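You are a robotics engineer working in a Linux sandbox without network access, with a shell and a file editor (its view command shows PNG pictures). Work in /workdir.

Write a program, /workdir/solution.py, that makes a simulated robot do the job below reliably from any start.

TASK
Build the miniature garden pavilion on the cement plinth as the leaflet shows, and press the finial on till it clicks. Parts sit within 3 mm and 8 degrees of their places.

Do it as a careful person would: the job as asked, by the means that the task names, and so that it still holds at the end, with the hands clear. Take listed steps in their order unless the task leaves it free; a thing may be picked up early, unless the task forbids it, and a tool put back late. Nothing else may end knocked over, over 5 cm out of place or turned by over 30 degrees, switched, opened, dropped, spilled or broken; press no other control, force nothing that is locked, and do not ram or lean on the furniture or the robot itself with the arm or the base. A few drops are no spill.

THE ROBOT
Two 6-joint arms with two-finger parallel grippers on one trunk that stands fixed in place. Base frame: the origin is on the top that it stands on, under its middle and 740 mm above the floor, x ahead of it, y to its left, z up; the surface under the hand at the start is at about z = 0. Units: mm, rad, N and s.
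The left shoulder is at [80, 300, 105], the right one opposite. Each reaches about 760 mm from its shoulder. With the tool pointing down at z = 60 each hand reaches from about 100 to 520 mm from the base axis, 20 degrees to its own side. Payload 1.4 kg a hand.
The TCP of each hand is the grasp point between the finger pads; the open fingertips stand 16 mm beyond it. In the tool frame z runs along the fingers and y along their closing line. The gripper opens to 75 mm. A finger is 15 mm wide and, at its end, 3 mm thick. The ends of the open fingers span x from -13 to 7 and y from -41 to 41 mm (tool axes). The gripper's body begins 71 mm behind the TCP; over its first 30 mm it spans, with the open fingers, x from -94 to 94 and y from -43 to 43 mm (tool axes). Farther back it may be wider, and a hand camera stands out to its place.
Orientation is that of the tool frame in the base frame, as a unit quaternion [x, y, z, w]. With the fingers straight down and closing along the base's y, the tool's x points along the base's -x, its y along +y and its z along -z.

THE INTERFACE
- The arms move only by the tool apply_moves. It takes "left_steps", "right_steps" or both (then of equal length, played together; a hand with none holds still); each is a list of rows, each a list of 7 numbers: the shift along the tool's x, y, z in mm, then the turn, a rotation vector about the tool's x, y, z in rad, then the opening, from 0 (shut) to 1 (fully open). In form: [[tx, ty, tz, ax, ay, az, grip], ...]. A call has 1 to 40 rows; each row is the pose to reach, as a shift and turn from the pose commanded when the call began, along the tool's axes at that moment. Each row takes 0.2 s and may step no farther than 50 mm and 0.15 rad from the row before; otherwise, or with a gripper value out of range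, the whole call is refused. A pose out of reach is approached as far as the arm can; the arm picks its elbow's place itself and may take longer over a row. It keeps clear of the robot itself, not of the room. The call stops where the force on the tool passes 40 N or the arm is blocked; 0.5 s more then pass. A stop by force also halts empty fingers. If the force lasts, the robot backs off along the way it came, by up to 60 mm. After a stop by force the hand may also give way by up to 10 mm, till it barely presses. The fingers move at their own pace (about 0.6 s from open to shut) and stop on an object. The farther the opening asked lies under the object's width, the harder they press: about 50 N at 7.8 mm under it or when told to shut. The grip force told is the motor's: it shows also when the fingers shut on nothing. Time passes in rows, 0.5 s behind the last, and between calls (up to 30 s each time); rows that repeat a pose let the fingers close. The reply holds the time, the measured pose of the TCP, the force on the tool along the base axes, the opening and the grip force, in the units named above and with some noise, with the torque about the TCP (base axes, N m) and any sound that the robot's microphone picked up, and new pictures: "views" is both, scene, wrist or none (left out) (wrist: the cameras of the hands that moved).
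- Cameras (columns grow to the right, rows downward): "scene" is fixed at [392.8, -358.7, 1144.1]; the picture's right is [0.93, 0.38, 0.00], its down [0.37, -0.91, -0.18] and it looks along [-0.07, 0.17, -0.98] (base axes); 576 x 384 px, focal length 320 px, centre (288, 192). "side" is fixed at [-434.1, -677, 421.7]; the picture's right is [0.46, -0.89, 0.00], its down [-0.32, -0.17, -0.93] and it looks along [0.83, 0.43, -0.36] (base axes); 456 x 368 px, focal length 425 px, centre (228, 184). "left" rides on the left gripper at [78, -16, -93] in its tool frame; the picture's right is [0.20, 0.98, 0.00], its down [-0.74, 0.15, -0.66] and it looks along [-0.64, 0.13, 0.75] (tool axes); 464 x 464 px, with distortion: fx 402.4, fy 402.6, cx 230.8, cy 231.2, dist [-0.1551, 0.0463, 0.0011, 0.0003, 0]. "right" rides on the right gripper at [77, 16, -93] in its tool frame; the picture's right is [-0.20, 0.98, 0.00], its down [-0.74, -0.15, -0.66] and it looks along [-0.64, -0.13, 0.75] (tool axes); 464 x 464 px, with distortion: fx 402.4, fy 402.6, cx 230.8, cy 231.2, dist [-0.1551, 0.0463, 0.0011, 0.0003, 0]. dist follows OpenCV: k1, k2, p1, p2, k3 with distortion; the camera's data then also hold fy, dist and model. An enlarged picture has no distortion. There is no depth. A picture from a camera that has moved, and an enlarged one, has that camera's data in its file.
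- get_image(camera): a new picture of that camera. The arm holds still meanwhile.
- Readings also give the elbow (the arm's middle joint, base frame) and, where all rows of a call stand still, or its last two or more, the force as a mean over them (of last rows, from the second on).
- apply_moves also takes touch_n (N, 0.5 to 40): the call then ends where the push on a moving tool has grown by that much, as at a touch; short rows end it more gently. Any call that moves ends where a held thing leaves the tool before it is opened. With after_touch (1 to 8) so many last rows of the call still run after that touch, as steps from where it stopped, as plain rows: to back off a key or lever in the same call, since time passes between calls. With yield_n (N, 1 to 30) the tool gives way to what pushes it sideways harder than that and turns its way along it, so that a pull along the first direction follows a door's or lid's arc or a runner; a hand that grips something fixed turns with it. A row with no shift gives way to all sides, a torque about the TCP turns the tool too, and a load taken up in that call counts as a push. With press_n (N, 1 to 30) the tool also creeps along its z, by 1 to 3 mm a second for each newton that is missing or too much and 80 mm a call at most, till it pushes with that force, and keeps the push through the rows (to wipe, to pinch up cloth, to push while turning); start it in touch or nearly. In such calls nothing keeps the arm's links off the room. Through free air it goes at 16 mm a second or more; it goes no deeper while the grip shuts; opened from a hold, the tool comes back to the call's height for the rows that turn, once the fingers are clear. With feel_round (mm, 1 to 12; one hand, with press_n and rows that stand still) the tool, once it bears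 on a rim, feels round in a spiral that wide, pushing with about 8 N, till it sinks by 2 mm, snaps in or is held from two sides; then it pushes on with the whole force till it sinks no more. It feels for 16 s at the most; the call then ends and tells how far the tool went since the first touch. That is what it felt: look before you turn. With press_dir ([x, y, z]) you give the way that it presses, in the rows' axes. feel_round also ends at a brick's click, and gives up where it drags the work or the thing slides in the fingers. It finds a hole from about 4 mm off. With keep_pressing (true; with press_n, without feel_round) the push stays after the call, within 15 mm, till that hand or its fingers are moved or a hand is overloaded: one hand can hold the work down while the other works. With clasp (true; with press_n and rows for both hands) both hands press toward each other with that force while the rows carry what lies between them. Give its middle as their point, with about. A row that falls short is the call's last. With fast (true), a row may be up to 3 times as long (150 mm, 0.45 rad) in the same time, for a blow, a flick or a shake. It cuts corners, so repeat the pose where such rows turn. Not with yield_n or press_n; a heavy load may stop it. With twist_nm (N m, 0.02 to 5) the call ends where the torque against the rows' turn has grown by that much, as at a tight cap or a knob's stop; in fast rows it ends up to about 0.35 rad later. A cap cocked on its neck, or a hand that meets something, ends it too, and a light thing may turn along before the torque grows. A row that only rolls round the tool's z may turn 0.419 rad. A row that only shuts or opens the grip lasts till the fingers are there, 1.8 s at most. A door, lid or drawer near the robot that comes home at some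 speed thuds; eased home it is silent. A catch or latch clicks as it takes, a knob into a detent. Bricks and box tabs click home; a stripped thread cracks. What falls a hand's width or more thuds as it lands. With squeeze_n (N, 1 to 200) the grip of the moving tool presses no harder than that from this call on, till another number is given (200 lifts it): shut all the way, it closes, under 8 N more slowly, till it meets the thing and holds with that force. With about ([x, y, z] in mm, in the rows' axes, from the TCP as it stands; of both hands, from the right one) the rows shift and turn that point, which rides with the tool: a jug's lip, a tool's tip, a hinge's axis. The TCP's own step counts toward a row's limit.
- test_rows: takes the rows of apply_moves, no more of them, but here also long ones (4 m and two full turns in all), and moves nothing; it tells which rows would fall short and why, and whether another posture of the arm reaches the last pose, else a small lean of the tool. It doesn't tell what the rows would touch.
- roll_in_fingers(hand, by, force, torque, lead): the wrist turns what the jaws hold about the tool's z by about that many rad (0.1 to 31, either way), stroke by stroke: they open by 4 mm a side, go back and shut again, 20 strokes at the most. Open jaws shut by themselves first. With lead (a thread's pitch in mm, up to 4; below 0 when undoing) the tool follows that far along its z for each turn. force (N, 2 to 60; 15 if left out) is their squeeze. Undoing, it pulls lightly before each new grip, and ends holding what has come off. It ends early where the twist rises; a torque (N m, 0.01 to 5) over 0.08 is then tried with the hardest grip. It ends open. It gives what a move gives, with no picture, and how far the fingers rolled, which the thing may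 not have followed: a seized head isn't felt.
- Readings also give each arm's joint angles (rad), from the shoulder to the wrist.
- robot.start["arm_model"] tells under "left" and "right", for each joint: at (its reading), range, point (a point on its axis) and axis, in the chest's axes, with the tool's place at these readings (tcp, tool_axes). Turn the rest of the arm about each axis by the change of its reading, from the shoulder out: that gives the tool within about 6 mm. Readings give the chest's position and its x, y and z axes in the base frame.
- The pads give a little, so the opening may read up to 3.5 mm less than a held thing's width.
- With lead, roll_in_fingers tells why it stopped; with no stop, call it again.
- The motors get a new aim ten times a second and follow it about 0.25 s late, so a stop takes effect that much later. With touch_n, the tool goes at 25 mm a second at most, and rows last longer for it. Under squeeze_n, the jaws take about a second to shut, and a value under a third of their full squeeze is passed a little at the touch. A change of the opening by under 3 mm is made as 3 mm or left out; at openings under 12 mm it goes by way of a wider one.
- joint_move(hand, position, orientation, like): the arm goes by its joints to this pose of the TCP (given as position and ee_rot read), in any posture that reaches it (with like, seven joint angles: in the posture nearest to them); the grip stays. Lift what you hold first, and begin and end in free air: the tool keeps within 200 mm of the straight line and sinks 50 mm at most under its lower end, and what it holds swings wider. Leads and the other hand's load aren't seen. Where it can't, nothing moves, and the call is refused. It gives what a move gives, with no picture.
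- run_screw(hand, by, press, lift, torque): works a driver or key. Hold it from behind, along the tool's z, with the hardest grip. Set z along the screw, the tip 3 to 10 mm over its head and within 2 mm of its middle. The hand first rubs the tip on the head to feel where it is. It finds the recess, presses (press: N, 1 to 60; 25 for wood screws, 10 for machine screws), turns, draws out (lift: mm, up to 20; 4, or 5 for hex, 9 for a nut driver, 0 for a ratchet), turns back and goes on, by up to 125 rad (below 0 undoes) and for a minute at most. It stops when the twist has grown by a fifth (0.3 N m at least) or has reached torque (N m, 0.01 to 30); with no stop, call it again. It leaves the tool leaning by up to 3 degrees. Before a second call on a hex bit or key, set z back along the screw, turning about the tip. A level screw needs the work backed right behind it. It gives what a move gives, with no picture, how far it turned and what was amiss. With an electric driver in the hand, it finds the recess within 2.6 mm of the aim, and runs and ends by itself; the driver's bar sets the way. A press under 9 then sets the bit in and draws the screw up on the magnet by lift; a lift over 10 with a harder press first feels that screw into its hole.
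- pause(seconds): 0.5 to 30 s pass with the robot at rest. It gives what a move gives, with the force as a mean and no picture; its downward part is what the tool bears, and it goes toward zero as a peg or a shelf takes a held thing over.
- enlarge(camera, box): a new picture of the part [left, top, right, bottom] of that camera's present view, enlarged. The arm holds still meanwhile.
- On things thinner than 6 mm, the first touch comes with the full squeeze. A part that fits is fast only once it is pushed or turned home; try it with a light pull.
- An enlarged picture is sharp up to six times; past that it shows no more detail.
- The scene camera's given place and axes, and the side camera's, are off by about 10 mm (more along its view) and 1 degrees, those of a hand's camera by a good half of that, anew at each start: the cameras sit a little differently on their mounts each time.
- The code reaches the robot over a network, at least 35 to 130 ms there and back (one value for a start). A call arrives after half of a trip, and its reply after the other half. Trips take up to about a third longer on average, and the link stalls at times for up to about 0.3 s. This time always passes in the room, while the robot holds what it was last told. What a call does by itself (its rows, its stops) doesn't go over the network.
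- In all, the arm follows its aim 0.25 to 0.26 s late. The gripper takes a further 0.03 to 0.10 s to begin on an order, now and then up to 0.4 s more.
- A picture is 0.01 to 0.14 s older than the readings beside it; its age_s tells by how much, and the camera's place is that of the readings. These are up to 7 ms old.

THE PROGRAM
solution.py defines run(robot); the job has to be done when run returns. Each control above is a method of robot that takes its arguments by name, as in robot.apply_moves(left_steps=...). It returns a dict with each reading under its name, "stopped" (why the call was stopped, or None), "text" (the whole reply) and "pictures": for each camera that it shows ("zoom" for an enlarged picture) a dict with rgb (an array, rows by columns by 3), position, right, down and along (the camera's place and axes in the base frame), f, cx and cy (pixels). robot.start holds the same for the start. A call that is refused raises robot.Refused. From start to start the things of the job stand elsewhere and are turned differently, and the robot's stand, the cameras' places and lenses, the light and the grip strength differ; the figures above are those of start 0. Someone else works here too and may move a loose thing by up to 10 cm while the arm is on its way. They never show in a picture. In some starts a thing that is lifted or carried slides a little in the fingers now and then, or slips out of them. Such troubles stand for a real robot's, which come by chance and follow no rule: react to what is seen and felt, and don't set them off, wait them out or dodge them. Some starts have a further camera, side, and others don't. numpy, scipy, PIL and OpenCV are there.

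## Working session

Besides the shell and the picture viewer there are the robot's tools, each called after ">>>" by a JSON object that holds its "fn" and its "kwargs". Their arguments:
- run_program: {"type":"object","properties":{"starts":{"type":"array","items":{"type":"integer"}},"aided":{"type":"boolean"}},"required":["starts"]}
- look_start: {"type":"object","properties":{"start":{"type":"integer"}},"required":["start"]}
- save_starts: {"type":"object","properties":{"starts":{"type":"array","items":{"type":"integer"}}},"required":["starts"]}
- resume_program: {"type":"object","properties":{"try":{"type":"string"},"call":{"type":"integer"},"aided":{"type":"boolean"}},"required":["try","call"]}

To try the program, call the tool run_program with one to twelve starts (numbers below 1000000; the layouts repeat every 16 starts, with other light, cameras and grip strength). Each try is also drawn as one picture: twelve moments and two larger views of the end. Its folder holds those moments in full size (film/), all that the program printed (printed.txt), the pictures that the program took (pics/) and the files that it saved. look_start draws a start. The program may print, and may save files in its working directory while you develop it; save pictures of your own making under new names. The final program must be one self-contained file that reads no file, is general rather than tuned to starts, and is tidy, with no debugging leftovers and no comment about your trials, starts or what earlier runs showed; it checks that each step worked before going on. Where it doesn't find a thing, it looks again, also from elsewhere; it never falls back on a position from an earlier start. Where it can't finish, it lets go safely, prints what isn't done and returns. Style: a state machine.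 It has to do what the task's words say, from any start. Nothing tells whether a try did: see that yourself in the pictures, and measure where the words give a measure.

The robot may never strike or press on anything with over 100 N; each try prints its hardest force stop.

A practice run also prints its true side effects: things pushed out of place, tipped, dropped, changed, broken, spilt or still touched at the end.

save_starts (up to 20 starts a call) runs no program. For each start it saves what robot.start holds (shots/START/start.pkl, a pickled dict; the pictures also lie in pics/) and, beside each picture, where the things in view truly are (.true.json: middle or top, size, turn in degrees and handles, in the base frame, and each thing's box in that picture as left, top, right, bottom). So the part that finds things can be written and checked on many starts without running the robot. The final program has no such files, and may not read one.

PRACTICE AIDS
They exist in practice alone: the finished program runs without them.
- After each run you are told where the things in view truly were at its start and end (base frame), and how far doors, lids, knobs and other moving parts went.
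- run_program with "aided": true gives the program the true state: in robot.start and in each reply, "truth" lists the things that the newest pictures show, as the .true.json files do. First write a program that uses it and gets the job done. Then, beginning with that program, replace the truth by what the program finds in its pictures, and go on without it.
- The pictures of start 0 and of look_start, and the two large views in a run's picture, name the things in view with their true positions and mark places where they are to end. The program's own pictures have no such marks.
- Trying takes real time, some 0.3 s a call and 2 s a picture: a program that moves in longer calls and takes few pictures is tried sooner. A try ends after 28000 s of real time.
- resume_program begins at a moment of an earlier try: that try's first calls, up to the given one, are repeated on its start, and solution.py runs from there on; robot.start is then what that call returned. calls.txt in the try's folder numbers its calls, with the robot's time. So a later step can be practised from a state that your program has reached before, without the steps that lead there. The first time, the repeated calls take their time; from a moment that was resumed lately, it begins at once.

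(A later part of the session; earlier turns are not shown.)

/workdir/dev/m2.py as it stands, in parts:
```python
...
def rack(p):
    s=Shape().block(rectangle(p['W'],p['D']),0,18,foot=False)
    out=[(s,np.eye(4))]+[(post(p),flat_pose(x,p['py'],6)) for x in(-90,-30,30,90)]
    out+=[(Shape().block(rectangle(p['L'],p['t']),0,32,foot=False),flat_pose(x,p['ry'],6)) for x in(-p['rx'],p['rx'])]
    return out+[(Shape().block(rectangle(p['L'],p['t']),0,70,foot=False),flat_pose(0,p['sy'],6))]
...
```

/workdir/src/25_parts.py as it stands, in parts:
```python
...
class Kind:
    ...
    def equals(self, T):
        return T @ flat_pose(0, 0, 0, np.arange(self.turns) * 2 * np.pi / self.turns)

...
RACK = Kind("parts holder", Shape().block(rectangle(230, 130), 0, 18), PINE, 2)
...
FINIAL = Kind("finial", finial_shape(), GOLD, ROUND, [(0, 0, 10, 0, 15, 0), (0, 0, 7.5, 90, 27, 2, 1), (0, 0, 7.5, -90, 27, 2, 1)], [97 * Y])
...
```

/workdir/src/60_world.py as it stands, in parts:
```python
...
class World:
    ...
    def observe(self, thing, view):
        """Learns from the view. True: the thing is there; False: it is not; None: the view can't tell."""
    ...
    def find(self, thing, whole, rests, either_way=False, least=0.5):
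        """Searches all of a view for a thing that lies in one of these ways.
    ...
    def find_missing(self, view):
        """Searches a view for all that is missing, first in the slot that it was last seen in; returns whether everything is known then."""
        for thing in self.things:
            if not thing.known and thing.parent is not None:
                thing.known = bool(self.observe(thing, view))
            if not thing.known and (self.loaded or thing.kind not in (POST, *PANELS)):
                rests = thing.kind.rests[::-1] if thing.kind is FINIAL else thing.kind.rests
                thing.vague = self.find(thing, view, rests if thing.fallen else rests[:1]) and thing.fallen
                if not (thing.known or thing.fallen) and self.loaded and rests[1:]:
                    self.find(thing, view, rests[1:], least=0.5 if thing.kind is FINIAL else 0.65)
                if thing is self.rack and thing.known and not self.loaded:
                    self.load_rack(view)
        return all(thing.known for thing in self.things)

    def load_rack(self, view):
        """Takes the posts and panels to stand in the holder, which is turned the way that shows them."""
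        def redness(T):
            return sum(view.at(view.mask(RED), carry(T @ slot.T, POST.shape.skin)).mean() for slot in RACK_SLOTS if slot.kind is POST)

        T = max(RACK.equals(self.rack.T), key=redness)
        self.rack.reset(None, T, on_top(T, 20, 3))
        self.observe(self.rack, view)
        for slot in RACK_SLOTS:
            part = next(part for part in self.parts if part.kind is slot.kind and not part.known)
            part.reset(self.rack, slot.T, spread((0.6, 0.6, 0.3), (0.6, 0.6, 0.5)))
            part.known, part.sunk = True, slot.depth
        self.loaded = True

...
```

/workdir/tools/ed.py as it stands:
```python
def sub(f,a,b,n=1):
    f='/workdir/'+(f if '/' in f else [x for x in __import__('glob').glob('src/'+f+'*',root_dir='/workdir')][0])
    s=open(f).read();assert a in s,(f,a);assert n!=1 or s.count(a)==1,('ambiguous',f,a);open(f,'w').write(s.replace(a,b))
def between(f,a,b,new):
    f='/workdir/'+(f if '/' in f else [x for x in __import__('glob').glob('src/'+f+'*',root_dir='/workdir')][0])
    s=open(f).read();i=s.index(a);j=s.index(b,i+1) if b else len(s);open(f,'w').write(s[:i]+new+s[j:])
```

```bash
cd /workdir; cat > /tmp/e.py <<'EOF'
from ed import *
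sub('60','''                    self.find(thing, view, rests[1:], least=0.5 if thing.kind is FINIAL else 0.65)
                if thing is self.rack and thing.known and not self.loaded:
                    self.load_rack(view)
''','''                    self.find(thing, view, rests[1:], least=0.5 if thing.kind is FINIAL else 0.65)
            if thing is self.rack and thing.known and not self.loaded:
                self.load_rack(view)
''')
sub('60','''        """Takes the posts and panels to stand in the holder, which is turned the way that shows them."""''',
'''        """Takes the posts and panels to stand in the holder, if the posts show which way round it is turned."""''')
sub('60','''        T = max(RACK.equals(self.rack.T), key=redness)
        self.rack.reset''','''        self.observe(self.rack, view)
        other, T = sorted(RACK.equals(self.rack.T), key=redness)
        if redness(T) < redness(other) + 0.7:
            return
        self.rack.reset''')
EOF
PYTHONPATH=tools python3 /tmp/e.py; grep -n "RACK = " -A4 src/25*; grep -n "def equals" -A8 src/*; grep -n "left its place\|does not go\|is in its place\|Not put" runs/068_start202/dev.txt; sed -n 284,345p src/80*
```

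```text
129:RACK = Kind("parts holder", Shape().block(rectangle(230, 130), 0, 18), PINE, 2)
130-LEAFLET = Kind("leaflet", leaflet_shape(), GREY, 1)
131-STEP = Kind("step block", step_shape(), GREY, 1,
132-            [(0, 7, z, way, 46, cost) for z, cost in ((12, 0), (15.5, 1)) for way in (90, -90)]
133-            + [(0, 1, 14, way, 46, 2) for way in (90, -90)]
src/25_parts.py:104:    def equals(self, T):
src/25_parts.py-105-        return T @ flat_pose(0, 0, 0, np.arange(self.turns) * 2 * np.pi / self.turns)
src/25_parts.py-106-
src/25_parts.py-107-    def yaws(self, rest, last):
src/25_parts.py-108-        """The turns on the top that are worth trying in a search, around the last one; the leaflet faces the robot."""
src/25_parts.py-109-        middle, half = (-90 * DEG, 45) if self is LEAFLET else (last, 180 / self.turns if lean_of(rest) < 0.1 else 180)
src/25_parts.py-110-        return middle + np.arange(-half, half + 1, 15 if self.shape.radius < 60 else 7.5) * DEG
src/25_parts.py-111-
src/25_parts.py-112-
121:  92 >> The step block is in its place.
190: 136 >> The drum stool is in its place.
253: 177 >> The drum stool is in its place.
306: 211 >> The miniature table is in its place.
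512: 731 >> The grooved post is in its place.
573: 778 >> The grooved post is in its place.
682: 913 >> The grooved post is in its place.
742: 955 >> The grooved post is in its place.
921:1132 >> The lattice screen is in its place.
1104:1271 >> The low railing is in its place.
1252:1339 >> The low railing is in its place.
1370:1387 >> The beam frame is in its place.
1449:1438 >> The large roof is in its place.
1513:1483 >> The small roof is in its place.
1707:1629 >> withdraw: the finial does not go into its place
1868:1786 >> withdraw: the finial does not go into its place
1962:1877 >> hover: the small roof has left its place
1967:1880 >> The finial is in its place.
1972:1882 >> Not put in place: small roof
        moved = gap(planned @ errand.grasp.T, found @ errand.grasp.T)
        return self.choose if length(moved[:3]) > 12 or length(moved[3:]) > 12 * DEG else self.reach

    def pad_offset(self):
        """How far the pads stand from where they are to pinch the part."""
        errand = self.errand
        return gap(errand.part.T @ errand.pick @ pose(p=PAD), errand.arm.tool.T @ pose(p=PAD))

    def line_up(self):
        """Looks and corrects till the fingers stand where they are to, or as low as what they meet lets them."""
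        errand, arm, part = self.errand, self.errand.arm, self.errand.part
        for attempt in range(8):
            if self.look(arm, part) is False:
                raise Lost(f"the {part.kind.name} is not at the fingers")
            if (np.abs(self.pad_offset()) < np.r_[1.2, 1.4, 1.2, np.ones(3) * DEG] * (1 + attempt / 6)).all():
                return
            goal = part.T @ errand.pick
            arm.run_up(arm.solve(goal))
            held_up = arm.tool.T[2, 3] - goal[2, 3]
            if attempt == 2 and held_up > 1.5:
                errand.pick = inverse(part.T) @ shifted(goal, Z * min(held_up + 0.5, 3))
                arm.forget_lag()
        raise Trouble(f"the fingers do not come to the {part.kind.name}")

    def reach(self):
        """Lowers the open fingers around the part; beside a flat panel, till they touch what it lies on."""
        arm, part, pick = self.errand.arm, self.errand.part, self.errand.pick
        arm.move(rising(arm, part.T @ pick, self.world.lift(part))[:-4:-1], 10)
        if self.look(arm, part) is False:
            raise Lost(f"the {part.kind.name} is not under the fingers")
        arm.move(rising(arm, shifted(part.T @ pick, Z), self.world.lift(part))[-4::-1], 7, 4)
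        self.line_up()
        if self.errand.grasp.by_edges:
            arm.play(np.linspace(arm.aim, arm.aim + self.DIP * self.HOVER / self.lever(), 4)[1:])
        return self.grasp

    def grasp(self):
        """Shuts the fingers, and lifts the part if they have met it."""
        arm, part, grasp = self.errand.arm, self.errand.part, self.errand.grasp
        arm.relax()
        arm.grip(0)
        if not grasp.width - 3.5 < arm.gap < grasp.width + 2:
            raise Trouble(f"the fingers shut to {arm.gap:.1f} mm on the {part.kind.name}")
        if part.parent is not None:
            part.parent.loosen(on_top(part.parent.T, 1.5, 1, 0.01))
        local = inverse(nudge(grasp.T @ pose(p=PAD), self.pad_offset() * [1, 0, 1, 0, 1, 0]) @ pose(p=-PAD))
        part.reset(arm.tool, local, about_pads(local, spread((1.0, 0.25, 0.8), (0.5, 0.8, 0.5))))
        arm.held, part.fallen, part.astray, part.vague = part, grasp.by_edges, False, False
        if grasp in BULB_GRASPS:
            return self.press
        self.rise(arm, self.world.lift(part))
        self.check_hold()
        return self.bring if self.errand.place else self.set_down

    def check_hold(self, *others):
        """Makes sure that the hand still holds its part, and sees how it sits in the fingers and against the others."""
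        arm, part = self.errand.arm, self.errand.part
        if arm.gap < self.errand.grasp.width / 2:
            raise Lost(f"the {part.kind.name} is no longer in the fingers")
        self.look(arm, *others, part)

    def let_go(self, straight):
```

```bash
cd /workdir; sed -n 1513,1972p runs/068_start202/dev.txt | cut -c1-210 | awk 'NR<60 || NR>400'
```

```text
1483 >> The small roof is in its place.
1483   checked (-0.7 0.4 -0.1 -0.3 0.2 0.2) at (462.0 201.9 195.8)
1483 [choose] t=2121 call=1672 rss 490
1484 [calibrate] t=2121 call=1672 rss 490
1486   grip 75.0 74.9
1487      picture moved (1.1 -1.5 1.4 0.1 -0.1 0.0)
1487     v432 fingers m0.88 n214 s11 (2.0 -1.2 1.9 -0.1 -0.5 0.6)
1487     v432 beam frame m0.73 n43 s0 (0.0 -0.1 0.0 -0.0 -0.0 -0.0)
1487     v432 large roof m0.93 n86 s0 (0.2 -0.2 -0.2 0.0 0.0 0.0)
1487     v432 plinth m0.74 n291 s2 (0.1 -0.7 -0.1 -0.0 -0.0 0.1)
1488      picture moved (1.0 0.0 -0.3 -0.1 0.0 -0.0)
1488     v433 fingers m0.90 n214 s2 (-0.0 0.0 0.0 -0.0 -0.2 0.1)
1488     v433 beam frame m0.73 n41 s0 (-0.2 0.0 -0.2 0.0 -0.0 -0.0)
1488     v433 large roof m0.90 n96 s5 (-1.4 0.3 0.0 -0.0 -0.0 -0.1)
1489     v433 plinth m0.54 n268 s1 (-0.1 -0.2 -0.0 0.0 -0.0 -0.1)
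1489     v433 parts holder m0.87 n63 s1 (-0.7 8.0 -0.2 -0.0 0.1 0.8)
1491     v434 fingers m0.91 n212 s1 (-0.0 0.0 0.0 0.0 -0.1 0.1)
1491     v434 beam frame m0.63 n40 s0 (-0.1 0.2 0.2 -0.0 0.0 -0.0)
1491     v434 large roof m0.91 n96 s0 (-0.1 0.4 -0.0 0.0 0.0 -0.0)
1491     v434 plinth m0.75 n350 s1 (-0.1 0.4 -0.1 0.1 0.0 0.0)
1492     v435 fingers m0.91 n212 s0 (-0.0 0.0 0.0 -0.0 -0.1 0.0)
1493     v435 beam frame m0.74 n34 s1 (-0.5 0.2 -0.2 0.0 -0.0 -0.0)
1493     v435 large roof m0.93 n93 s0 (-0.3 0.1 -0.1 -0.0 -0.0 -0.1)
1493     v435 plinth m0.64 n279 s1 (0.2 0.5 -0.1 0.0 -0.0 -0.0)
1493     v435 parts holder m0.81 n50 s0 (0.3 0.1 -0.1 -0.0 0.0 -0.0)
1493   grip 40 40.0
1495     v436 fingers m0.88 n217 s0 (-0.0 -0.0 0.0 -0.0 -0.0 0.0)
1495     v436 large roof m0.85 n103 s1 (-0.1 0.4 -0.9 0.1 -0.1 -0.0)
1495     v436 beam frame m0.64 n22 s0 (-0.0 0.0 0.1 -0.0 0.0 -0.0)
1495     v436 plinth m0.74 n320 s1 (0.3 -0.1 -0.1 0.0 -0.0 0.1)
1496     v437 fingers m0.93 n216 s0 (-0.0 -0.0 0.0 -0.0 -0.0 0.0)
1496     v437 large roof m0.83 n130 s0 (-0.2 0.4 0.1 0.0 0.0 -0.0)
1496     v437 beam frame m0.84 n28 s0 (-0.1 0.0 0.1 -0.0 0.0 -0.0)
1497     v437 plinth m0.75 n316 s1 (0.2 0.1 -0.1 0.0 -0.0 0.1)
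1498     v438 fingers m0.92 n216 s0 (-0.0 -0.0 0.0 0.0 -0.0 0.0)
1498     v438 large roof m0.83 n131 s4 (-1.0 0.8 -0.7 0.0 -0.0 -0.1)
1498     v438 plinth m0.72 n294 s0 (0.2 0.0 0.0 0.0 -0.0 0.0)
1498   offsets (1.01 0.01 -0.23 -1.30 -1.06 1.26 0.00 0.05 0.06 0.20 0.37 0.38 -0.10 -0.04 -0.05 -0.05 -0.10 -0.05) stand (-0.2 -1.8 -0.6 0.0 -0.9 0.1) hand (1.1 -0.5 1.2 0.2 -0.1 0.1) mount (2.7 2.9 3.6 1.0 0.
1498 [choose] t=2155 call=1689 rss 490
1499   errand finial left tilt 90 hold (0.0 0.0 10.0) cost 10.8 drop 0 place (0.0 0.0 211.5)
1499 [pick] t=2155 call=1689 rss 490
1501   grip 37 36.7
1504     v439 finial m0.71 n56 s0 (0.3 0.2 -0.2 0.1 -0.1 0.0)
1504     v439 finial m0.72 n56 s0 (0.2 0.2 0.5 0.4 -0.2 0.1)
1504    find finial True (304.0 79.8 7.0) yaw -38 lean 97
1505     v440 finial m0.71 n61 s2 (0.3 -0.0 -0.5 0.1 -0.0 0.0)
1507     v441 finial m0.72 n67 s1 (-0.1 0.0 0.3 0.1 0.0 0.0)
1507   around (1.2 -0.9 -0.2 0.1 -0.5 0.2) runups 0
1508   grip 0 13.7
1509     v442 finial m0.80 n40 s1 (-0.5 0.1 0.1 0.0 -0.1 0.0)
1509 [bring] t=2182 call=1701 rss 490
1512      picture moved (-1.1 0.7 -0.4 0.0 0.0 0.0)
1512     v443 finial m0.88 n41 s0 (-0.1 0.0 -0.1 0.0 -0.0 -0.0)
1513     v444 small roof m0.85 n44 s1 (-0.6 0.1 -0.6 0.0 -0.0 -0.0)
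1513     v444 finial m0.84 n40 s0 (-0.2 0.0 -0.1 0.0 -0.0 -0.0)
1514   grip 75.0 74.9
1518     v445 plinth m0.78 n302 s0 (0.0 0.5 -0.4 0.1 -0.0 0.0)
1518     v446 small roof m0.77 n174 s2 (-0.1 0.6 0.4 -0.1 0.0 -0.1)
1520     v447 plinth m0.76 n309 s1 (-0.5 0.7 -0.2 0.1 0.0 -0.0)
1831     v584 small roof m0.79 n103 s3 (0.3 -0.3 0.3 -0.2 0.0 -0.0)
1831     v584 finial m0.75 n47 s0 (0.4 0.0 0.1 0.0 0.0 0.0)
1832      runup (-0.43 0.06 -0.16 0.22 -0.41 -0.06) (0.4 1.9 0.1)
1833     v585 small roof m0.80 n100 s3 (0.4 -0.1 -0.2 -0.2 0.0 0.0)
1833     v585 finial m0.76 n48 s0 (0.3 0.0 0.1 -0.0 0.0 0.0)
1834      runup (-0.04 0.10 -0.08 -0.04 0.02 0.23) (0.5 0.0 0.1)
1835     v586 small roof m0.84 n101 s1 (0.2 -0.2 -0.1 -0.1 0.0 0.0)
1835     v586 finial m0.75 n47 s0 (0.3 0.0 0.1 0.0 0.0 0.0)
1835   hover ->dip call=1984 (-0.4 0.3 2.9 -0.3 -0.5 0.2) F(-1.1 0.8 0.7) runups 4 aim (0.0 0.0)
1836      lean (-0.0 -0.0 -2.5) lag (0.4 1.4 0.9 0.9 0.2 -0.6) tool (454.8 203.5 236.8) F(-0.4 1.5 2.4)
1837      lean (-0.0 -0.0 -2.5) lag (0.4 2.0 1.7 2.5 0.2 -0.7) tool (454.5 203.2 236.7) F(-1.7 1.0 3.6)
1839      lean (-0.0 -0.0 -2.5) lag (0.4 2.5 2.4 4.7 0.2 -0.6) tool (456.2 202.9 236.7) F(-1.4 0.9 5.7)
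1840     v587 small roof m0.79 n101 s2 (-0.2 0.7 -0.3 -0.0 -0.0 -0.0)
1840     v587 finial m0.74 n46 s0 (0.4 0.0 0.1 0.0 0.1 0.0)
1840   dip ->withdraw call=1989 (1.2 0.6 0.1 0.1 -0.5 0.4) F(-3.0 1.0 8.3) 
1846     v588 small roof m0.78 n87 s2 (0.4 -0.4 0.0 -0.1 0.1 0.0)
1846     v588 finial m0.77 n47 s0 (0.3 0.0 0.1 0.0 0.1 0.0)
1848      runup (-0.06 0.09 -0.05 0.43 -0.10 0.14) (-0.8 0.3 -1.6)
1848     v589 small roof m0.83 n102 s1 (0.1 -0.3 0.0 -0.1 0.0 -0.0)
1848     v589 finial m0.78 n47 s0 (0.3 0.0 0.1 0.0 0.1 0.0)
1850      runup (-0.23 0.14 0.04 0.44 0.10 0.04) (-0.5 2.1 -2.6)
1851     v590 small roof m0.80 n100 s1 (0.2 -0.1 -0.0 -0.1 0.0 -0.0)
1851     v590 finial m0.76 n46 s0 (0.4 0.0 0.1 0.0 0.1 0.0)
1853      runup (-0.11 0.20 -0.12 0.35 -0.04 0.26) (-0.1 0.5 -1.5)
1853     v591 small roof m0.83 n103 s0 (0.1 -0.1 -0.1 -0.1 0.0 0.0)
1854     v591 finial m0.76 n47 s0 (0.4 0.0 0.1 0.0 0.0 0.0)
1855      runup (-0.14 -0.03 -0.21 0.18 -0.31 -0.17) (-0.0 0.3 1.1)
1856     v592 small roof m0.85 n98 s1 (0.2 -0.2 -0.1 -0.1 0.0 -0.0)
1856     v592 finial m0.75 n47 s0 (0.4 0.1 0.1 0.0 0.1 0.0)
1856   hover ->dip call=2002 (-2.5 0.0 4.3 -0.1 -0.5 -0.2) F(0.7 0.8 1.1) runups 4 aim (-1.3 -0.3)
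1857      lean (-0.0 -0.0 -2.5) lag (0.4 1.4 1.1 0.6 0.3 -0.5) tool (454.3 203.3 236.5) F(-2.4 1.9 2.7)
1858      lean (-0.0 -0.0 -2.5) lag (0.5 2.0 1.7 2.7 0.4 -0.5) tool (455.1 203.3 236.0) F(-2.6 1.2 4.4)
1859      lean (-0.0 -0.0 -2.5) lag (0.4 2.6 2.5 4.5 0.3 -0.5) tool (455.3 202.8 236.1) F(-2.6 0.7 6.4)
1861     v593 small roof m0.70 n101 s5 (-0.1 1.2 -0.0 0.1 -0.0 -0.1)
1861     v593 finial m0.73 n45 s0 (0.3 0.0 0.0 -0.0 0.1 0.0)
1861   dip ->withdraw call=2007 (0.5 0.5 -1.2 0.4 -0.3 0.1) F(-1.9 1.8 9.0) 
1865   SOUND ['heard: snap']
1865   !! apply_moves None {'heard': 'snap'}
1869     v594 small roof False m0.31 n93 (0.75 1.00)
1869     v594 finial m0.72 n48 s0 (-0.0 -0.0 -0.0 -0.0 0.1 0.0)
1871      runup (-0.28 0.46 -0.08 0.95 -0.16 0.05) (-1.0 1.8 -5.4)
1871     v595 small roof False m0.50 n100 (0.93 0.93)
1872     v595 finial m0.72 n45 s0 (-0.0 -0.0 -0.0 0.0 0.1 0.0)
1873      runup (-0.09 -0.05 0.30 0.59 0.05 0.20) (-2.1 1.3 -3.7)
1874     v596 small roof False m0.50 n147 (1.00 0.86)
1874     v596 finial m0.76 n46 s0 (-0.1 -0.0 -0.0 0.0 0.1 0.0)
1876      runup (-0.08 0.33 -0.24 0.52 -0.12 0.15) (-0.1 0.1 -2.0)
1877     v597 small roof False m0.48 n145 (1.00 0.84)
1877     v597 finial m0.77 n48 s0 (-0.0 -0.0 -0.0 0.0 0.1 0.0)
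1877 >> hover: the small roof has left its place
1877 [recover] t=2638 call=2018 rss 490
1878   grip 26 25.6
1879 [check] t=2643 call=2021 rss 490
1880     v599 finial m0.76 n32 s0 (0.1 -0.2 0.1 -0.0 -0.0 -0.0)
1880 >> The finial is in its place.
1880   checked (-0.0 0.1 0.0 0.0 -0.0 -0.0) at (462.3 202.1 224.9)
1880 [choose] t=2646 call=2024 rss 490
1880 [put_away] t=2646 call=2024 rss 490
1881 [report] t=2651 call=2025 rss 490
1882 >> Not put in place: small roof
```

```bash
cd /workdir; sed -n 2000,2025p runs/068_start202/calls.txt | cut -c1-250; sed -n 1572,1915p runs/068_start202/dev.txt | grep -v "^ *[0-9]* *v[0-9]\|runup \|lean (" | cut -c1-200; grep -n "def relax" -A14 src/45*; grep -n "def lean" -A12 src/45*
```

```text
2000 2607.5 s enlarge
2001 2611.4 s apply_moves
2002 2611.5 s enlarge
2003 2613.6 s apply_moves
2004 2614.8 s apply_moves
2005 2616.0 s apply_moves
2006 2617.2 s apply_moves
2007 2617.3 s enlarge
2008 2619.4 s apply_moves
2009 2620.7 s apply_moves
2010 2621.7 s apply_moves
2011 2624.7 s apply_moves
2012 2624.8 s enlarge
2013 2629.3 s apply_moves
2014 2629.4 s enlarge
2015 2633.6 s apply_moves
2016 2633.6 s enlarge
2017 2637.8 s apply_moves
2018 2637.9 s enlarge
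2019 2639.5 s apply_moves
2020 2640.7 s apply_moves
2021 2643.1 s apply_moves
2022 2643.3 s enlarge
2023 2645.6 s apply_moves
2024 2645.7 s enlarge
2025 2650.6 s apply_moves
1523      picture moved (0.8 0.2 -0.6 0.0 0.0 0.0)
1525      picture moved (-2.8 -1.2 0.5 0.0 -0.3 -0.2)
1525   watcher (-128 -337 32) own (-98 -33 -84)
1528      picture moved (1.9 0.6 -0.2 -0.0 0.0 -0.0)
1528   hover ->dip call=1719 (-1.1 1.2 4.3 -0.2 -0.5 0.1) F(0.5 0.5 2.0) runups 1 aim (0.0 0.0)
1531      picture moved (0.9 0.4 -0.2 -0.1 0.0 -0.0)
1532   dip ->withdraw call=1722 (-0.7 1.1 2.9 -0.1 -0.7 0.0) F(-1.7 0.9 1.9) 
1553   hover ->dip call=1738 (-0.8 -0.4 1.8 -0.4 -0.2 -0.2) F(0.3 0.6 1.3) runups 4 aim (0.3 -0.8)
1557   dip ->sink call=1741 (3.4 0.4 -4.9 0.1 0.7 0.2) F(0.5 0.7 1.6) 
1566   sink ->withdraw call=1747 (1.8 1.1 -5.0 -1.1 -1.8 0.1) F(0.5 0.3 3.0) 
1582   hover ->dip call=1760 (-1.1 -1.1 2.9 -0.3 -0.2 -0.2) F(0.2 0.4 2.3) runups 3 aim (-0.3 -1.1)
1585   dip ->withdraw call=1763 (-1.4 -1.3 2.8 -0.3 -0.6 0.1) F(-1.2 2.6 3.1) 
1613   hover ->dip call=1785 (-0.5 -0.2 1.1 -0.4 -0.1 0.0) F(0.7 1.1 1.3) runups 6 aim (0.2 -0.9)
1616   dip ->sink call=1788 (3.0 0.7 -5.0 0.5 0.6 0.2) F(0.7 0.7 0.2) 
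1625   sink ->withdraw call=1794 (2.3 0.7 -5.1 -0.8 -1.6 0.2) F(0.6 0.5 3.7) 
1629 >> withdraw: the finial does not go into its place
1629 [recover] t=2313 call=1796 rss 490
1630   grip 0 13.7
1631 [survey] t=2318 call=1799 rss 490
1643 [choose] t=2333 call=1813 rss 490
1644   errand finial left tilt 90 hold (0.0 0.0 10.0) cost 17.4 drop 0 place (0.0 0.0 211.5)
1644 [bring] t=2333 call=1813 rss 490
1653      picture moved (1.2 1.4 1.9 -0.1 0.1 0.0)
1659      picture moved (1.9 1.0 0.0 -0.1 0.2 0.0)
1659   watcher (-272 -280 44) own (-105 -6 -81)
1663      picture moved (-1.3 -0.8 0.1 -0.0 0.0 0.0)
1668   hover ->dip call=1834 (-0.9 0.5 1.6 -0.0 -0.1 0.0) F(0.5 0.1 2.5) runups 2 aim (0.0 0.0)
1673   dip ->sink call=1838 (1.4 0.6 -5.7 0.1 1.0 0.2) F(1.0 0.2 4.4) 
1682   sink ->withdraw call=1844 (2.5 0.8 -5.2 -0.2 -1.8 0.3) F(-0.3 -0.4 2.9) 
1714   hover ->dip call=1869 (-0.9 -0.1 1.7 -0.0 -0.2 0.1) F(-0.4 0.5 2.0) runups 7 aim (-1.1 -0.6)
1720   dip ->sink call=1874 (1.3 0.5 -5.7 0.3 0.5 0.4) F(0.8 0.5 5.5) 
1728   sink ->withdraw call=1880 (1.9 0.4 -5.3 -0.1 -1.8 0.2) F(0.2 -0.7 3.2) 
1743   hover ->dip call=1893 (-2.8 -0.4 2.2 -0.0 -0.3 0.2) F(0.6 0.7 2.7) runups 3 aim (-1.9 -0.6)
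1749   dip ->withdraw call=1899 (-3.0 -0.3 2.3 -0.1 -1.1 0.1) F(-0.8 0.0 8.2) 
1775   hover ->dip call=1920 (-2.6 -0.0 2.0 0.0 -0.2 -0.2) F(0.3 1.1 1.4) runups 5 aim (-1.3 -0.5)
1781   dip ->withdraw call=1925 (-1.4 0.3 2.0 -0.1 -0.9 0.1) F(-0.8 1.0 6.8) 
1786 >> withdraw: the finial does not go into its place
1786 [recover] t=2491 call=1929 rss 490
1787   grip 0 13.7
1788 [survey] t=2495 call=1932 rss 490
1799 [choose] t=2510 call=1946 rss 490
1800   errand finial left tilt 90 hold (0.0 0.0 10.0) cost 21.4 drop 0.0 place None
1800 [set_down] t=2510 call=1946 rss 490
1804      picture moved (-1.1 -0.3 1.2 0.0 -0.0 0.1)
1807   grip 26 25.6
1808 [choose] t=2530 call=1953 rss 490
1809   errand finial left tilt 60 hold (0.0 0.0 10.0) cost 11.4 drop 0 place (0.0 0.0 211.5)
1809 [pick] t=2530 call=1953 rss 490
1810   grip 37 36.7
1811    find finial True (314.7 548.6 7.0) yaw -53 lean 97
1812      picture moved (-0.5 -0.7 0.2 0.0 -0.0 0.0)
1818   around (-1.1 1.1 -0.4 -0.4 0.2 0.1) runups 3
1818   grip 0 13.7
1820 [bring] t=2557 call=1971 rss 490
1823      picture moved (-1.1 0.6 -0.3 0.1 0.1 -0.1)
1826   watcher None own (-126 1 -19)
228:    def relax(self):
229-        """Eases the aim back to where the arm is, so that it neither pushes nor moves when the fingers open."""
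230-        for _ in range(8):
231-            beyond = (np.abs(self.aim - self.q) - self.FRICTION).max() / DEG
232-            if beyond < 1.5 or self.play(np.linspace(self.aim, (self.aim + self.q) / 2, int(beyond) + 2)[1:]):
233-                break
234-        self.play(np.linspace(self.aim, self.q + (self.lag[1] + self.lag[-1]) / 2, 3)[1:])
235-
236-    def grip(self, opening):
237-        self.opening = opening
238-        self.play([self.aim] * 3)
220:    def lean(self, point, force):
221-        """How far the aim has to lie beyond the joints for the tool to put this force on a point."""
222-        return force @ self.chain.jacobian(self.q + self.joints.offsets, point)[:3] / self.STIFFNESS
223-
224-    def strive(self, goal):
225-        """One step toward a posture against a load: the aim moves on by most of what is missing."""
226-        return self.play(self.aim + 0.8 * (goal - self.q) * np.array([[1 / 3], [2 / 3], [1], [1]]))
227-
228-    def relax(self):
229-        """Eases the aim back to where the arm is, so that it neither pushes nor moves when the fingers open."""
230-        for _ in range(8):
231-            beyond = (np.abs(self.aim - self.q) - self.FRICTION).max() / DEG
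232-            if beyond < 1.5 or self.play(np.linspace(self.aim, (self.aim + self.q) / 2, int(beyond) + 2)[1:]):
```

```bash
cd /workdir; grep -n -i "finial" src/25* src/70*; grep -n "def finial_shape" -A10 src/25*; grep -n "def roof_shape" -A16 src/25*; grep -h "errand finial" runs/06*/dev.txt runs/05*/dev.txt | awk '{print $4,$6,$NF=="None"}' | sort | uniq -c; ls runs/068_start202 | head -30
```

```text
src/25_parts.py:62:def finial_shape():
src/25_parts.py:150:FINIAL = Kind("finial", finial_shape(), GOLD, ROUND, [(0, 0, 10, 0, 15, 0), (0, 0, 7.5, 90, 27, 2, 1), (0, 0, 7.5, -90, 27, 2, 1)], [97 * Y])
src/25_parts.py:170:    [Place(FINIAL, 0, 0, 211.5, 9, SMALL_ROOF)],
src/70_plan.py:71:def plan_press(world, place, finial, shunned):
src/70_plan.py:72:    """The best errand that takes the finial on its pin by the bulb, where the fingers can't slide down it."""
src/70_plan.py:75:        costs, tools = grasp_costs(arm, world.room(arm), FINIAL, finial.T, BULB_GRASPS, 4, PICK_PLAY)
src/70_plan.py:77:        errands += [Errand(cost, arm, finial, grasp, tool, tool, place) for cost, grasp, tool in zip(costs, BULB_GRASPS, tools)]
src/70_plan.py:136:    for rest in kind.rests if anyhow or kind is FINIAL or lean_of(part.T) > 0.5 else kind.rests[:1]:
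62:def finial_shape():
63-    return Shape().lathe([(7.5, 0), (7.5, 10), (5, 12), (6.5, 16), (0.7, 27)], [0, 1, 3])
64-
65-
66-def leaflet_shape():
67-    low, high = rectangle(420, 193), rectangle(420, 2, 0, 57)
68-    face = np.vstack([at_height(low[:2], 0), at_height(high[1::-1], 265), at_height(low[:1], 0)])
69-    return Shape().solid(at_height(low, 0), at_height(high, 265)).stroke(face)
70-
71-
72-class Colour:
      2 left 30 0
      4 left 40 0
      1 left 50 0
      1 left 60 0
      1 left 80 0
      3 left 90 0
      1 left 90 1
      3 right -30 1
      2 right -50 0
      2 right -60 0
      1 right 0 1
      1 right 10 1
      8 right 30 0
      3 right 40 0
     15 right 60 0
      3 right 70 0
      5 right 80 0
      4 right 90 0
calls.txt
ck0000_fold_arms.pkl
ck0005_survey.pkl
ck0022_calibrate.pkl
ck0022_choose.pkl
ck0042_choose.pkl
ck0048_pick.pkl
ck0063_bring.pkl
ck0090_check.pkl
ck0092_choose.pkl
ck0093_pick.pkl
ck0111_bring.pkl
ck0141_check.pkl
ck0143_choose.pkl
ck0143_pick.pkl
ck0159_bring.pkl
ck0190_check.pkl
ck0192_choose.pkl
ck0192_pick.pkl
ck0206_bring.pkl
ck0229_check.pkl
ck0231_choose.pkl
ck0231_judge_plinth.pkl
ck0480_hook.pkl
ck0486_pull.pkl
ck0507_choose.pkl
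ck0507_judge_plinth.pkl
ck0590_choose.pkl
ck0614_pick.pkl
ck0617_recover.pkl
```

```bash
cd /workdir; cat src/70_plan*
```

```text
# ----------------------------------------------------------------------------
# Choosing the hand and the grasp that take a part to its place.
# ----------------------------------------------------------------------------

LEEWAY_COSTS = np.inf, np.inf, 3, 1.5, 0.5, 0
PANEL_POSTS = Shape().filler(rectangle(16, 26, -50), 0, 86).filler(rectangle(16, 26, 50), 0, 86)


class Errand:
    """One pick and one put. pick: the tool's pose in the part's frame; put: the part's pose at the end.
    place: None for a stop on the table top. drop: how far the part is left to slide down by itself."""

    def __init__(self, cost, arm, part, grasp, pick, put, place=None, drop=0.0):
        self.cost, self.arm, self.part, self.grasp, self.place, self.drop = cost, arm, part, grasp, place, drop
        self.pick, self.put = inverse(part.T) @ pick, put @ inverse(grasp.T)


def pick_costs(world, arm, part):
    """For each grasp: what it costs to take the part by it, and the tool's pose for that.
    Close to the arm's own base, the robot is asked what it allows."""
    grasps = grasps_of(part.kind)
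    if world.held(part):
        costs = np.where((grasps == nearest_grasp(part)) & (arm.held is part), 4.0, np.inf)
        return costs, np.array([part.T @ grasp.T for grasp in grasps])
    room = world.room(arm)
    room.cramped[0] = 36
    costs, tools = grasp_costs(arm, room, part.kind, part.T, grasps, world.lift(part), world.pick_play)
    for k in np.flatnonzero(np.isfinite(costs)):
        q = arm.solve(tools[k])
        if room.measure(arm, q, FULL_GAP)[1][0] < 16:
            costs[k] += LEEWAY_COSTS[arm.leeway(q)]
    return costs + [grasp.cost for grasp in grasps], tools


def nearest_grasp(part):
    """The grasp that is most like the way in which a held part sits in the fingers."""
    pads = pose(p=PAD)
    return min(grasps_of(part.kind), key=lambda grasp: length(gap(pads, part.local @ grasp.T @ pads) * [1, 1, 1, 40, 40, 40]))


def put_costs(world, arm, place, built=()):
    """For each grasp: what it costs to put a part in this place, the tool's pose there and the drop that is left.
    The posts beside a panel count as wide enough that the fingers, which are judged as they open, can't straddle them."""
    options, others = [], [(other.kind.shape, world.seat(other)) for other in built]
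    others += [(PANEL_POSTS, world.seat(place))] * (place.kind in PANELS and place.on is POST)
    for drop in (0, 15, 30, 45, 60) if place.depth > 50 else (0, 4) if place.depth > 10 else (0,):
        T = shifted(world.seat(place), Z * drop)
        room = world.room(arm, extra=[(place.kind.shape, T)] + others)
        costs, tools = grasp_costs(arm, room, place.kind, T, grasps_of(place.kind), place.depth + 5 - drop, PUT_PLAY)
        options.append((costs + drop / 20 + 0.3 * (drop > 0), tools, np.full(len(costs), drop)))
    best = np.argmin([costs for costs, _, _ in options], 0)
    return [np.array(each)[best, np.arange(len(best))] for each in zip(*options)]


def hardest_first(world, places):
    """The place that would be hardest to reach once the others are filled."""
    def cost(place):
        others = [other for other in places if other is not place]
        return min(np.min(put_costs(world, arm, place, others)[0] + [grasp.cost for grasp in grasps_of(place.kind)]) for arm in world.arms)

    return max(places, key=cost) if len(places) > 1 else places[0]


def dislike(arm, grasps, shunned):
    """What each grasp costs for being like those that have failed."""
    return np.array([sum(3 / (1 + abs(grasp.tilt - other.tilt) / 10) for hand, other in shunned if hand is arm) for grasp in grasps])


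def plan_press(world, place, finial, shunned):
    """The best errand that takes the finial on its pin by the bulb, where the fingers can't slide down it."""
    errands = []
    for arm in world.arms:
        costs, tools = grasp_costs(arm, world.room(arm), FINIAL, finial.T, BULB_GRASPS, 4, PICK_PLAY)
        costs += dislike(arm, BULB_GRASPS, shunned) + [grasp.cost for grasp in BULB_GRASPS]
        errands += [Errand(cost, arm, finial, grasp, tool, tool, place) for cost, grasp, tool in zip(costs, BULB_GRASPS, tools)]
    return cheapest(errands)


def cheapest(errands):
    return min((errand for errand in errands if np.isfinite(errand.cost)), key=lambda errand: errand.cost, default=None)


def plan(world, place, parts, shunned):
    """The best errand that brings one of these parts to the place, or at least nearer to it; None if there is none."""
    grasps = grasps_of(place.kind)
    puts = {arm: put_costs(world, arm, place) for arm in world.arms}
    picks = {(arm, part): pick_costs(world, arm, part) for arm in world.arms for part in parts}
    errands = []
    for (arm, part), (costs, tools) in picks.items():
        if not world.held(part):
            costs += dislike(arm, grasps, shunned)
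        total = costs + puts[arm][0] + 3 * world.held(part) * dislike(arm, grasps, shunned)
        k = total.argmin()
        errands.append(Errand(total[k], arm, part, grasps[k], tools[k], puts[arm][1][k], place, puts[arm][2][k]))
    best = min(errands, key=lambda errand: errand.cost)
    part = min(parts, key=lambda part: min(picks[arm, part][0].min() for arm in world.arms))
    if best.cost > 13:
        errands += stopovers(world, part, {arm: picks[arm, part] for arm in world.arms}, puts)
    return cheapest(errands) or (plan_set_down(world, part) if world.snug or world.held(part) else None)


def plan_upending(world, panel, shunned):
    """The best errand that takes a flat panel by its edges and stands it on end in a free slot of the holder."""
    room, picks = world.room(world.arms[0], without=[panel]), [pick_costs(world, arm, panel)[0] for arm in world.arms]
    slots = [slot for slot in END_SLOTS if slot.kind is panel.kind and room.headroom(carry(world.seat(slot), panel.shape.skin)) > -slot.depth - 3]

    def cost(slot):
        return np.min(np.minimum(picks, 40) + [put_costs(world, arm, slot)[0] for arm in world.arms])

    return plan(world, min(slots, key=cost), [panel], shunned) if slots else None


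def plan_rescue(world, place, panel, shunned):
    """The best errand for a panel that has fallen. It looks the same either way up, and is taken to be the way up that suits best."""
    if nearest_grasp(panel).by_edges if world.held(panel) else abs(panel.T[2, 1]) > 0.5:
        return plan_upending(world, panel, shunned)
    options = {}
    for panel.local in [panel.local] + [panel.local @ pose(turn(np.pi * Y), 2 * panel.shape.middle)] * panel.astray:
        options[plan(world, place, [panel], shunned)] = panel.local
    best = cheapest(filter(None, options))
    panel.local = options[best]
    return best


def plan_set_down(world, part):
    """The best errand that gets a part onto the open top, as nearly upright as may be."""
    return cheapest(stopovers(world, part, {arm: pick_costs(world, arm, part) for arm in world.arms}, {}))


def ways_down(world, part, anyhow):
    """The ways to set a part down, the cheapest first: (cost, pose at rest, pose in which it is let go).
    At a pinch it may be left to tip into its rest; anyhow: or to tumble as it hangs from upright fingers."""
    kind, ways = part.kind, []
    for rest in kind.rests if anyhow or kind is FINIAL or lean_of(part.T) > 0.5 else kind.rests[:1]:
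        size = np.ptp(carry(rest, kind.shape.corners), axis=0)
        for axis in [0 * X] + [X, -X, Y, -Y] * world.snug:
            tipped = kind.shape.resting(turn(axis * np.arctan2(size[1::-1] @ axis[:2] ** 2, size[2]) / 2) @ rest[:3, :3])
            ways.append(((4 if anyhow else 1.3) * lean_of(rest) + length(axis), rest, tipped))
    if anyhow and world.held(part):
        ways.append((12, *[kind.shape.resting(tool_axes(0, 0) @ part.local[:3, :3])] * 2))
    return sorted(ways, key=lambda way: way[0])


def stopovers(world, part, picks, puts):
    """Errands that set a part down on the top where it can be taken anew, by either hand, as puts need it if any are given."""
    kind, grasps, random = part.kind, grasps_of(part.kind), np.random.default_rng(int(max(arm.reply["t"] for arm in world.arms)))
    rooms = {arm: world.room(arm, without=[part]) for arm in world.arms}
    ring = at_height(np.vstack([circle(kind.shape.radius * k + 15) for k in (0, 0.5, 1)]), 6)
    spots = [flat_pose(*spot, 0, random.uniform(0, 2 * np.pi)) for spot in random.uniform(*(world.top() + [[130], [-130]]), (500, 2))]
    spots = [spot for spot in spots if rooms[world.arms[0]].freedom(carry(spot, ring), 0)]

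    def best_grasp(T, costs, play):
        options = []
        for arm in world.arms:
            some = np.flatnonzero(np.isfinite(costs[arm]))
            there, tools = grasp_costs(arm, rooms[arm], kind, T, grasps[some], CLEAR, play)
            options += [(costs[arm][k] + cost, arm, k, tool) for k, cost, tool in zip(some, there, tools)]
        return min(options, key=lambda option: option[0], default=(np.inf,))

    def by_way_of(rest, tipped):
        for count, spot in enumerate(spots):
            cost, *way = best_grasp(spot @ tipped, {arm: picks[arm][0] for arm in world.arms}, PUT_PLAY)
            if puts and np.isfinite(cost):
                cost += best_grasp(spot @ rest, {arm: puts[arm][0] + [grasp.cost for grasp in grasps] for arm in puts}, PICK_PLAY)[0]
            if np.isfinite(cost):
                yield cost + 2 + 8 * (kind in PANELS), *way
            elif count > (40 if world.snug else 150):
                return

    errands = []
    for extra, *poses in ways_down(world, part, not puts):
        for cost, arm, k, tool in islice(by_way_of(*poses), 20 * (len(errands) <= 20)):
            errands.append(Errand(cost + extra, arm, part, grasps[k], picks[arm][1][k], tool))
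    return errands
```

```bash
cd /workdir; for f in $(grep -l "errand finial" runs/0[3-6]*/dev.txt); do echo "== $f: $(awk '/errand finial/{p=1} p' $f | grep -E "errand finial|->|SOUND|>> " | sed -E 's/^ *[0-9]+ +//; s/call=[0-9]+//; s/hold.*place/ /' | awk '{ if ($1=="errand") printf "[%s %s] ", $3,$5; else if ($1=="hover") {} else if ($1=="SOUND") printf "%s ", $3; else if ($1==">>") {} else printf "%s%s%s,%s ", substr($1,1,1), substr($2,3,1), $3,$5 }' | cut -c1-230)"; done | tail -60
```

```text
== runs/041_start101/dev.txt: [right 60] ds(3.6,-3.4 sp(-0.8,-7.1 snap'] 
== runs/041_start103/dev.txt: [right -30] [right 60] [right 90] ds(-0.1,-7.2 sr(-0.2,-7.8 [left 50] snap'] 
== runs/041_start104/dev.txt: [right 0] [right 60] ds(-0.2,-6.4 sp(0.7,-7.8 snap'] 
== runs/041_start105/dev.txt: [right 10] [right 80] ds(0.9,-7.3 sw(-0.6,-1.4 ds(1.6,-6.8 sw(-1.5,-0.4 ds(1.3,-3.6 sr(0.6,-7.5 [right 30] snap'] 
== runs/041_start106/dev.txt: [left 90] ds(0.6,-7.4 sr(-0.4,-7.6 [left 30] snap'] 
== runs/041_start98/dev.txt: [right -60] ds(-0.3,-4.5 sr(-0.4,-8.5 [right 30] snap'] 
== runs/042_start112/dev.txt: [right 60] ds(-0.1,-7.2 sp(0.2,-7.6 snap'] 
== runs/042_start113/dev.txt: [right 70] ds(0.7,-6.6 sp(0.3,-8.0 [left 30] [right 30] snap'] 
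== runs/042_start116/dev.txt: [right 70] ds(-0.3,-6.7 sp(-0.4,-7.7 [left 40] snap'] 
== runs/042_start118/dev.txt: [right 10] [right 60] ds(0.7,-5.2 sp(0.0,-7.4 snap'] 
== runs/042_start126/dev.txt: [right 60] ds(-0.1,-7.6 sp(1.4,-8.7 snap'] 
== runs/042_start127/dev.txt: [right 90] ds(1.4,-7.5 sr(-0.5,-7.7 [right 30] snap'] 
== runs/043_start114/dev.txt: [right -60] [right 30] ds(0.5,-4.4 sp(0.7,-8.1 snap'] 
== runs/043_start117/dev.txt: [right 60] dw(1.8,0.1 dw(1.6,0.2 dw(-0.6,0.5 dw(2.2,0.2 dw(-0.7,0.4 dw(-0.3,0.3 dw(0.3,0.5 [right 50] dw(1.8,0.7 dw(1.0,0.6 dw(-0.3,0.6 dw(0.1,0.6 dw(-1.3,0.2 dw(1.9,0.5 dw(1.3,0.5 [right 50] dw(1.3,0.9 dw(1.3,1.1 ds(-2.0,-7.2 sw(
== runs/043_start119/dev.txt: [right -30] [right 60] ds(0.9,-7.7 sp(0.4,-7.9 [left 50] snap'] 
== runs/043_start124/dev.txt: [right 80] [right 90] ds(0.7,-7.9 sr(0.1,-8.1 [right 30] snap'] 
== runs/043_start125/dev.txt: [right -50] ds(0.3,-4.4 sr(0.6,-7.8 [right 30] snap'] 
== runs/046_start117/dev.txt: [right 60] ds(1.1,-5.4 sw(-1.8,-7.3 ds(1.5,-8.1 sp(-0.4,-7.5 snap'] thud'] [left 40] 
== runs/047_start130/dev.txt: [right -60] ds(-0.0,-6.9 sr(0.1,-8.4 [right 30] snap'] 
== runs/047_start131/dev.txt: [right 60] ds(1.4,-5.8 sp(1.6,-7.1 snap'] 
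== runs/047_start133/dev.txt: [right 60] ds(0.5,-6.6 sp(-0.5,-7.8 [left 40] snap'] 
== runs/047_start136/dev.txt: [right 140] [right 90] ds(0.5,-5.8 sr(-0.1,-7.8 [right 30] snap'] 
== runs/047_start137/dev.txt: [right 30] [right 60] ds(-0.2,-4.8 sp(-0.6,-7.6 snap'] 
== runs/047_start138/dev.txt: [left 90] ds(1.2,-6.7 sr(1.2,-6.6 [left 40] snap'] 
== runs/047_start139/dev.txt: [right 90] ds(0.0,-5.1 sr(-0.9,-7.4 [right 40] snap'] 
== runs/047_start140/dev.txt: [right 90] ds(0.3,-8.1 sr(-0.1,-8.0 [right 30] snap'] 
== runs/048_start128/dev.txt: [right 60] ds(-0.1,-6.6 sp(0.1,-7.7 snap'] 
== runs/048_start129/dev.txt: [right 90] ds(0.9,-3.9 sr(-0.1,-7.7 [left 40] snap'] 
== runs/048_start131/dev.txt: [right 60] ds(-0.2,-7.5 sp(0.9,-7.6 snap'] 
== runs/048_start134/dev.txt: [right 10] [right 60] ds(0.5,-6.7 sp(0.9,-6.8 [left 40] snap'] 
== runs/048_start135/dev.txt: [right -30] [right 90] ds(0.2,-6.7 sr(-0.7,-7.9 [left 50] snap'] 
== runs/048_start139/dev.txt: [right 90] ds(0.6,-7.7 sr(-0.8,-7.8 [right 40] snap'] 
== runs/050_start142/dev.txt: [right 90] ds(-0.4,-4.8 sr(0.0,-7.6 [right 40] snap'] 
== runs/050_start143/dev.txt: [right 90] ds(0.7,-5.7 sr(-0.2,-7.3 [right 30] snap'] 
== runs/050_start144/dev.txt: [right 60] ds(0.2,-6.8 sp(1.0,-7.7 snap'] 
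== runs/050_start146/dev.txt: [right -60] ds(-0.2,-4.1 sr(-0.1,-7.3 [right 30] snap'] 
== runs/050_start148/dev.txt: [right 70] thud'] 
== runs/050_start149/dev.txt: [right 60] ds(0.8,-7.0 sp(-3.0,-7.3 [left 40] snap'] 
== runs/050_start154/dev.txt: [left 90] ds(0.1,-7.3 sr(-0.2,-7.6 [left 30] snap'] 
== runs/050_start157/dev.txt: [right -50] ds(0.2,-7.9 sr(-0.5,-8.1 [right 30] snap'] 
== runs/051_start160/dev.txt: [right 60] ds(-0.0,-7.7 sp(0.6,-7.8 snap'] 
== runs/051_start161/dev.txt: [right 90] ds(0.6,-5.1 sr(-1.3,-8.1 [left 40] snap'] 
== runs/051_start162/dev.txt: [right -60] ds(0.2,-5.3 sr(-0.1,-7.2 [right 30] snap'] 
== runs/051_start163/dev.txt: [right 60] [right 70] [right 60] ds(0.6,-7.0 sp(0.7,-7.3 [left 30] snap'] 
== runs/051_start164/dev.txt: [right 80] ds(0.4,-5.4 sr(-1.6,-7.3 [right 30] snap'] 
== runs/051_start165/dev.txt: [right 60] ds(0.2,-5.6 sp(-0.7,-7.7 snap'] 
== runs/051_start166/dev.txt: [right 10] [right 80] ds(-0.2,-8.1 sr(-0.8,-7.7 [left 40] snap'] 
== runs/051_start167/dev.txt: [right -30] [left 80] ds(1.0,-6.2 sr(1.0,-7.4 [right 40] snap'] 
== runs/053_start167/dev.txt: [right -30] [right 60] [right 80] ds(-0.0,-5.9 sr(-0.4,-7.5 [left 50] snap'] 
== runs/054_start167/dev.txt: [right -30] [right 60] ds(0.0,-7.5 sp(0.4,-7.6 snap'] 
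== runs/055_start168/dev.txt: [right 0] [right 60] ds(0.0,-7.6 sp(0.3,-7.7 snap'] 
== runs/055_start171/dev.txt: [right 60] [right 60] ds(0.2,-5.0 sp(0.6,-7.4 snap'] 
== runs/055_start173/dev.txt: [right -50] ds(0.1,-4.2 sr(-0.1,-7.0 [right 30] snap'] 
== runs/055_start175/dev.txt: [right 80] [right 80] ds(0.3,-6.9 sr(-0.1,-7.5 [right 30] snap'] 
== runs/068_start187/dev.txt: [right 60] [right 90] ds(0.4,-7.8 sr(-0.4,-7.6 [right 30] snap'] 
== runs/068_start190/dev.txt: [right 60] ds(0.9,-5.7 sp(0.5,-7.6 snap'] 
== runs/068_start192/dev.txt: [right 60] ds(0.1,-7.4 sp(0.5,-7.2 snap'] 
== runs/068_start193/dev.txt: [right 70] dw(5.6,-3.0 ds(-0.6,-4.3 sp(-1.4,-11.1 [left 40] snap'] 
== runs/068_start202/dev.txt: [left 90] dw(-0.7,2.9 ds(3.4,-4.9 sw(1.8,-5.0 dw(-1.4,2.8 ds(3.0,-5.0 sw(2.3,-5.1 [left 90] ds(1.4,-5.7 sw(2.5,-5.2 ds(1.3,-5.7 sw(1.9,-5.3 dw(-3.0,2.3 dw(-1.4,2.0 [left 90] [left 60] dw(1.2,0.1 dw(0.5,-1.2 snap'] 
== runs/068_start206/dev.txt: [right 60] ds(-0.2,-7.0 sp(-0.1,-7.4 snap'] pop'] [right 40] snap'] 
```

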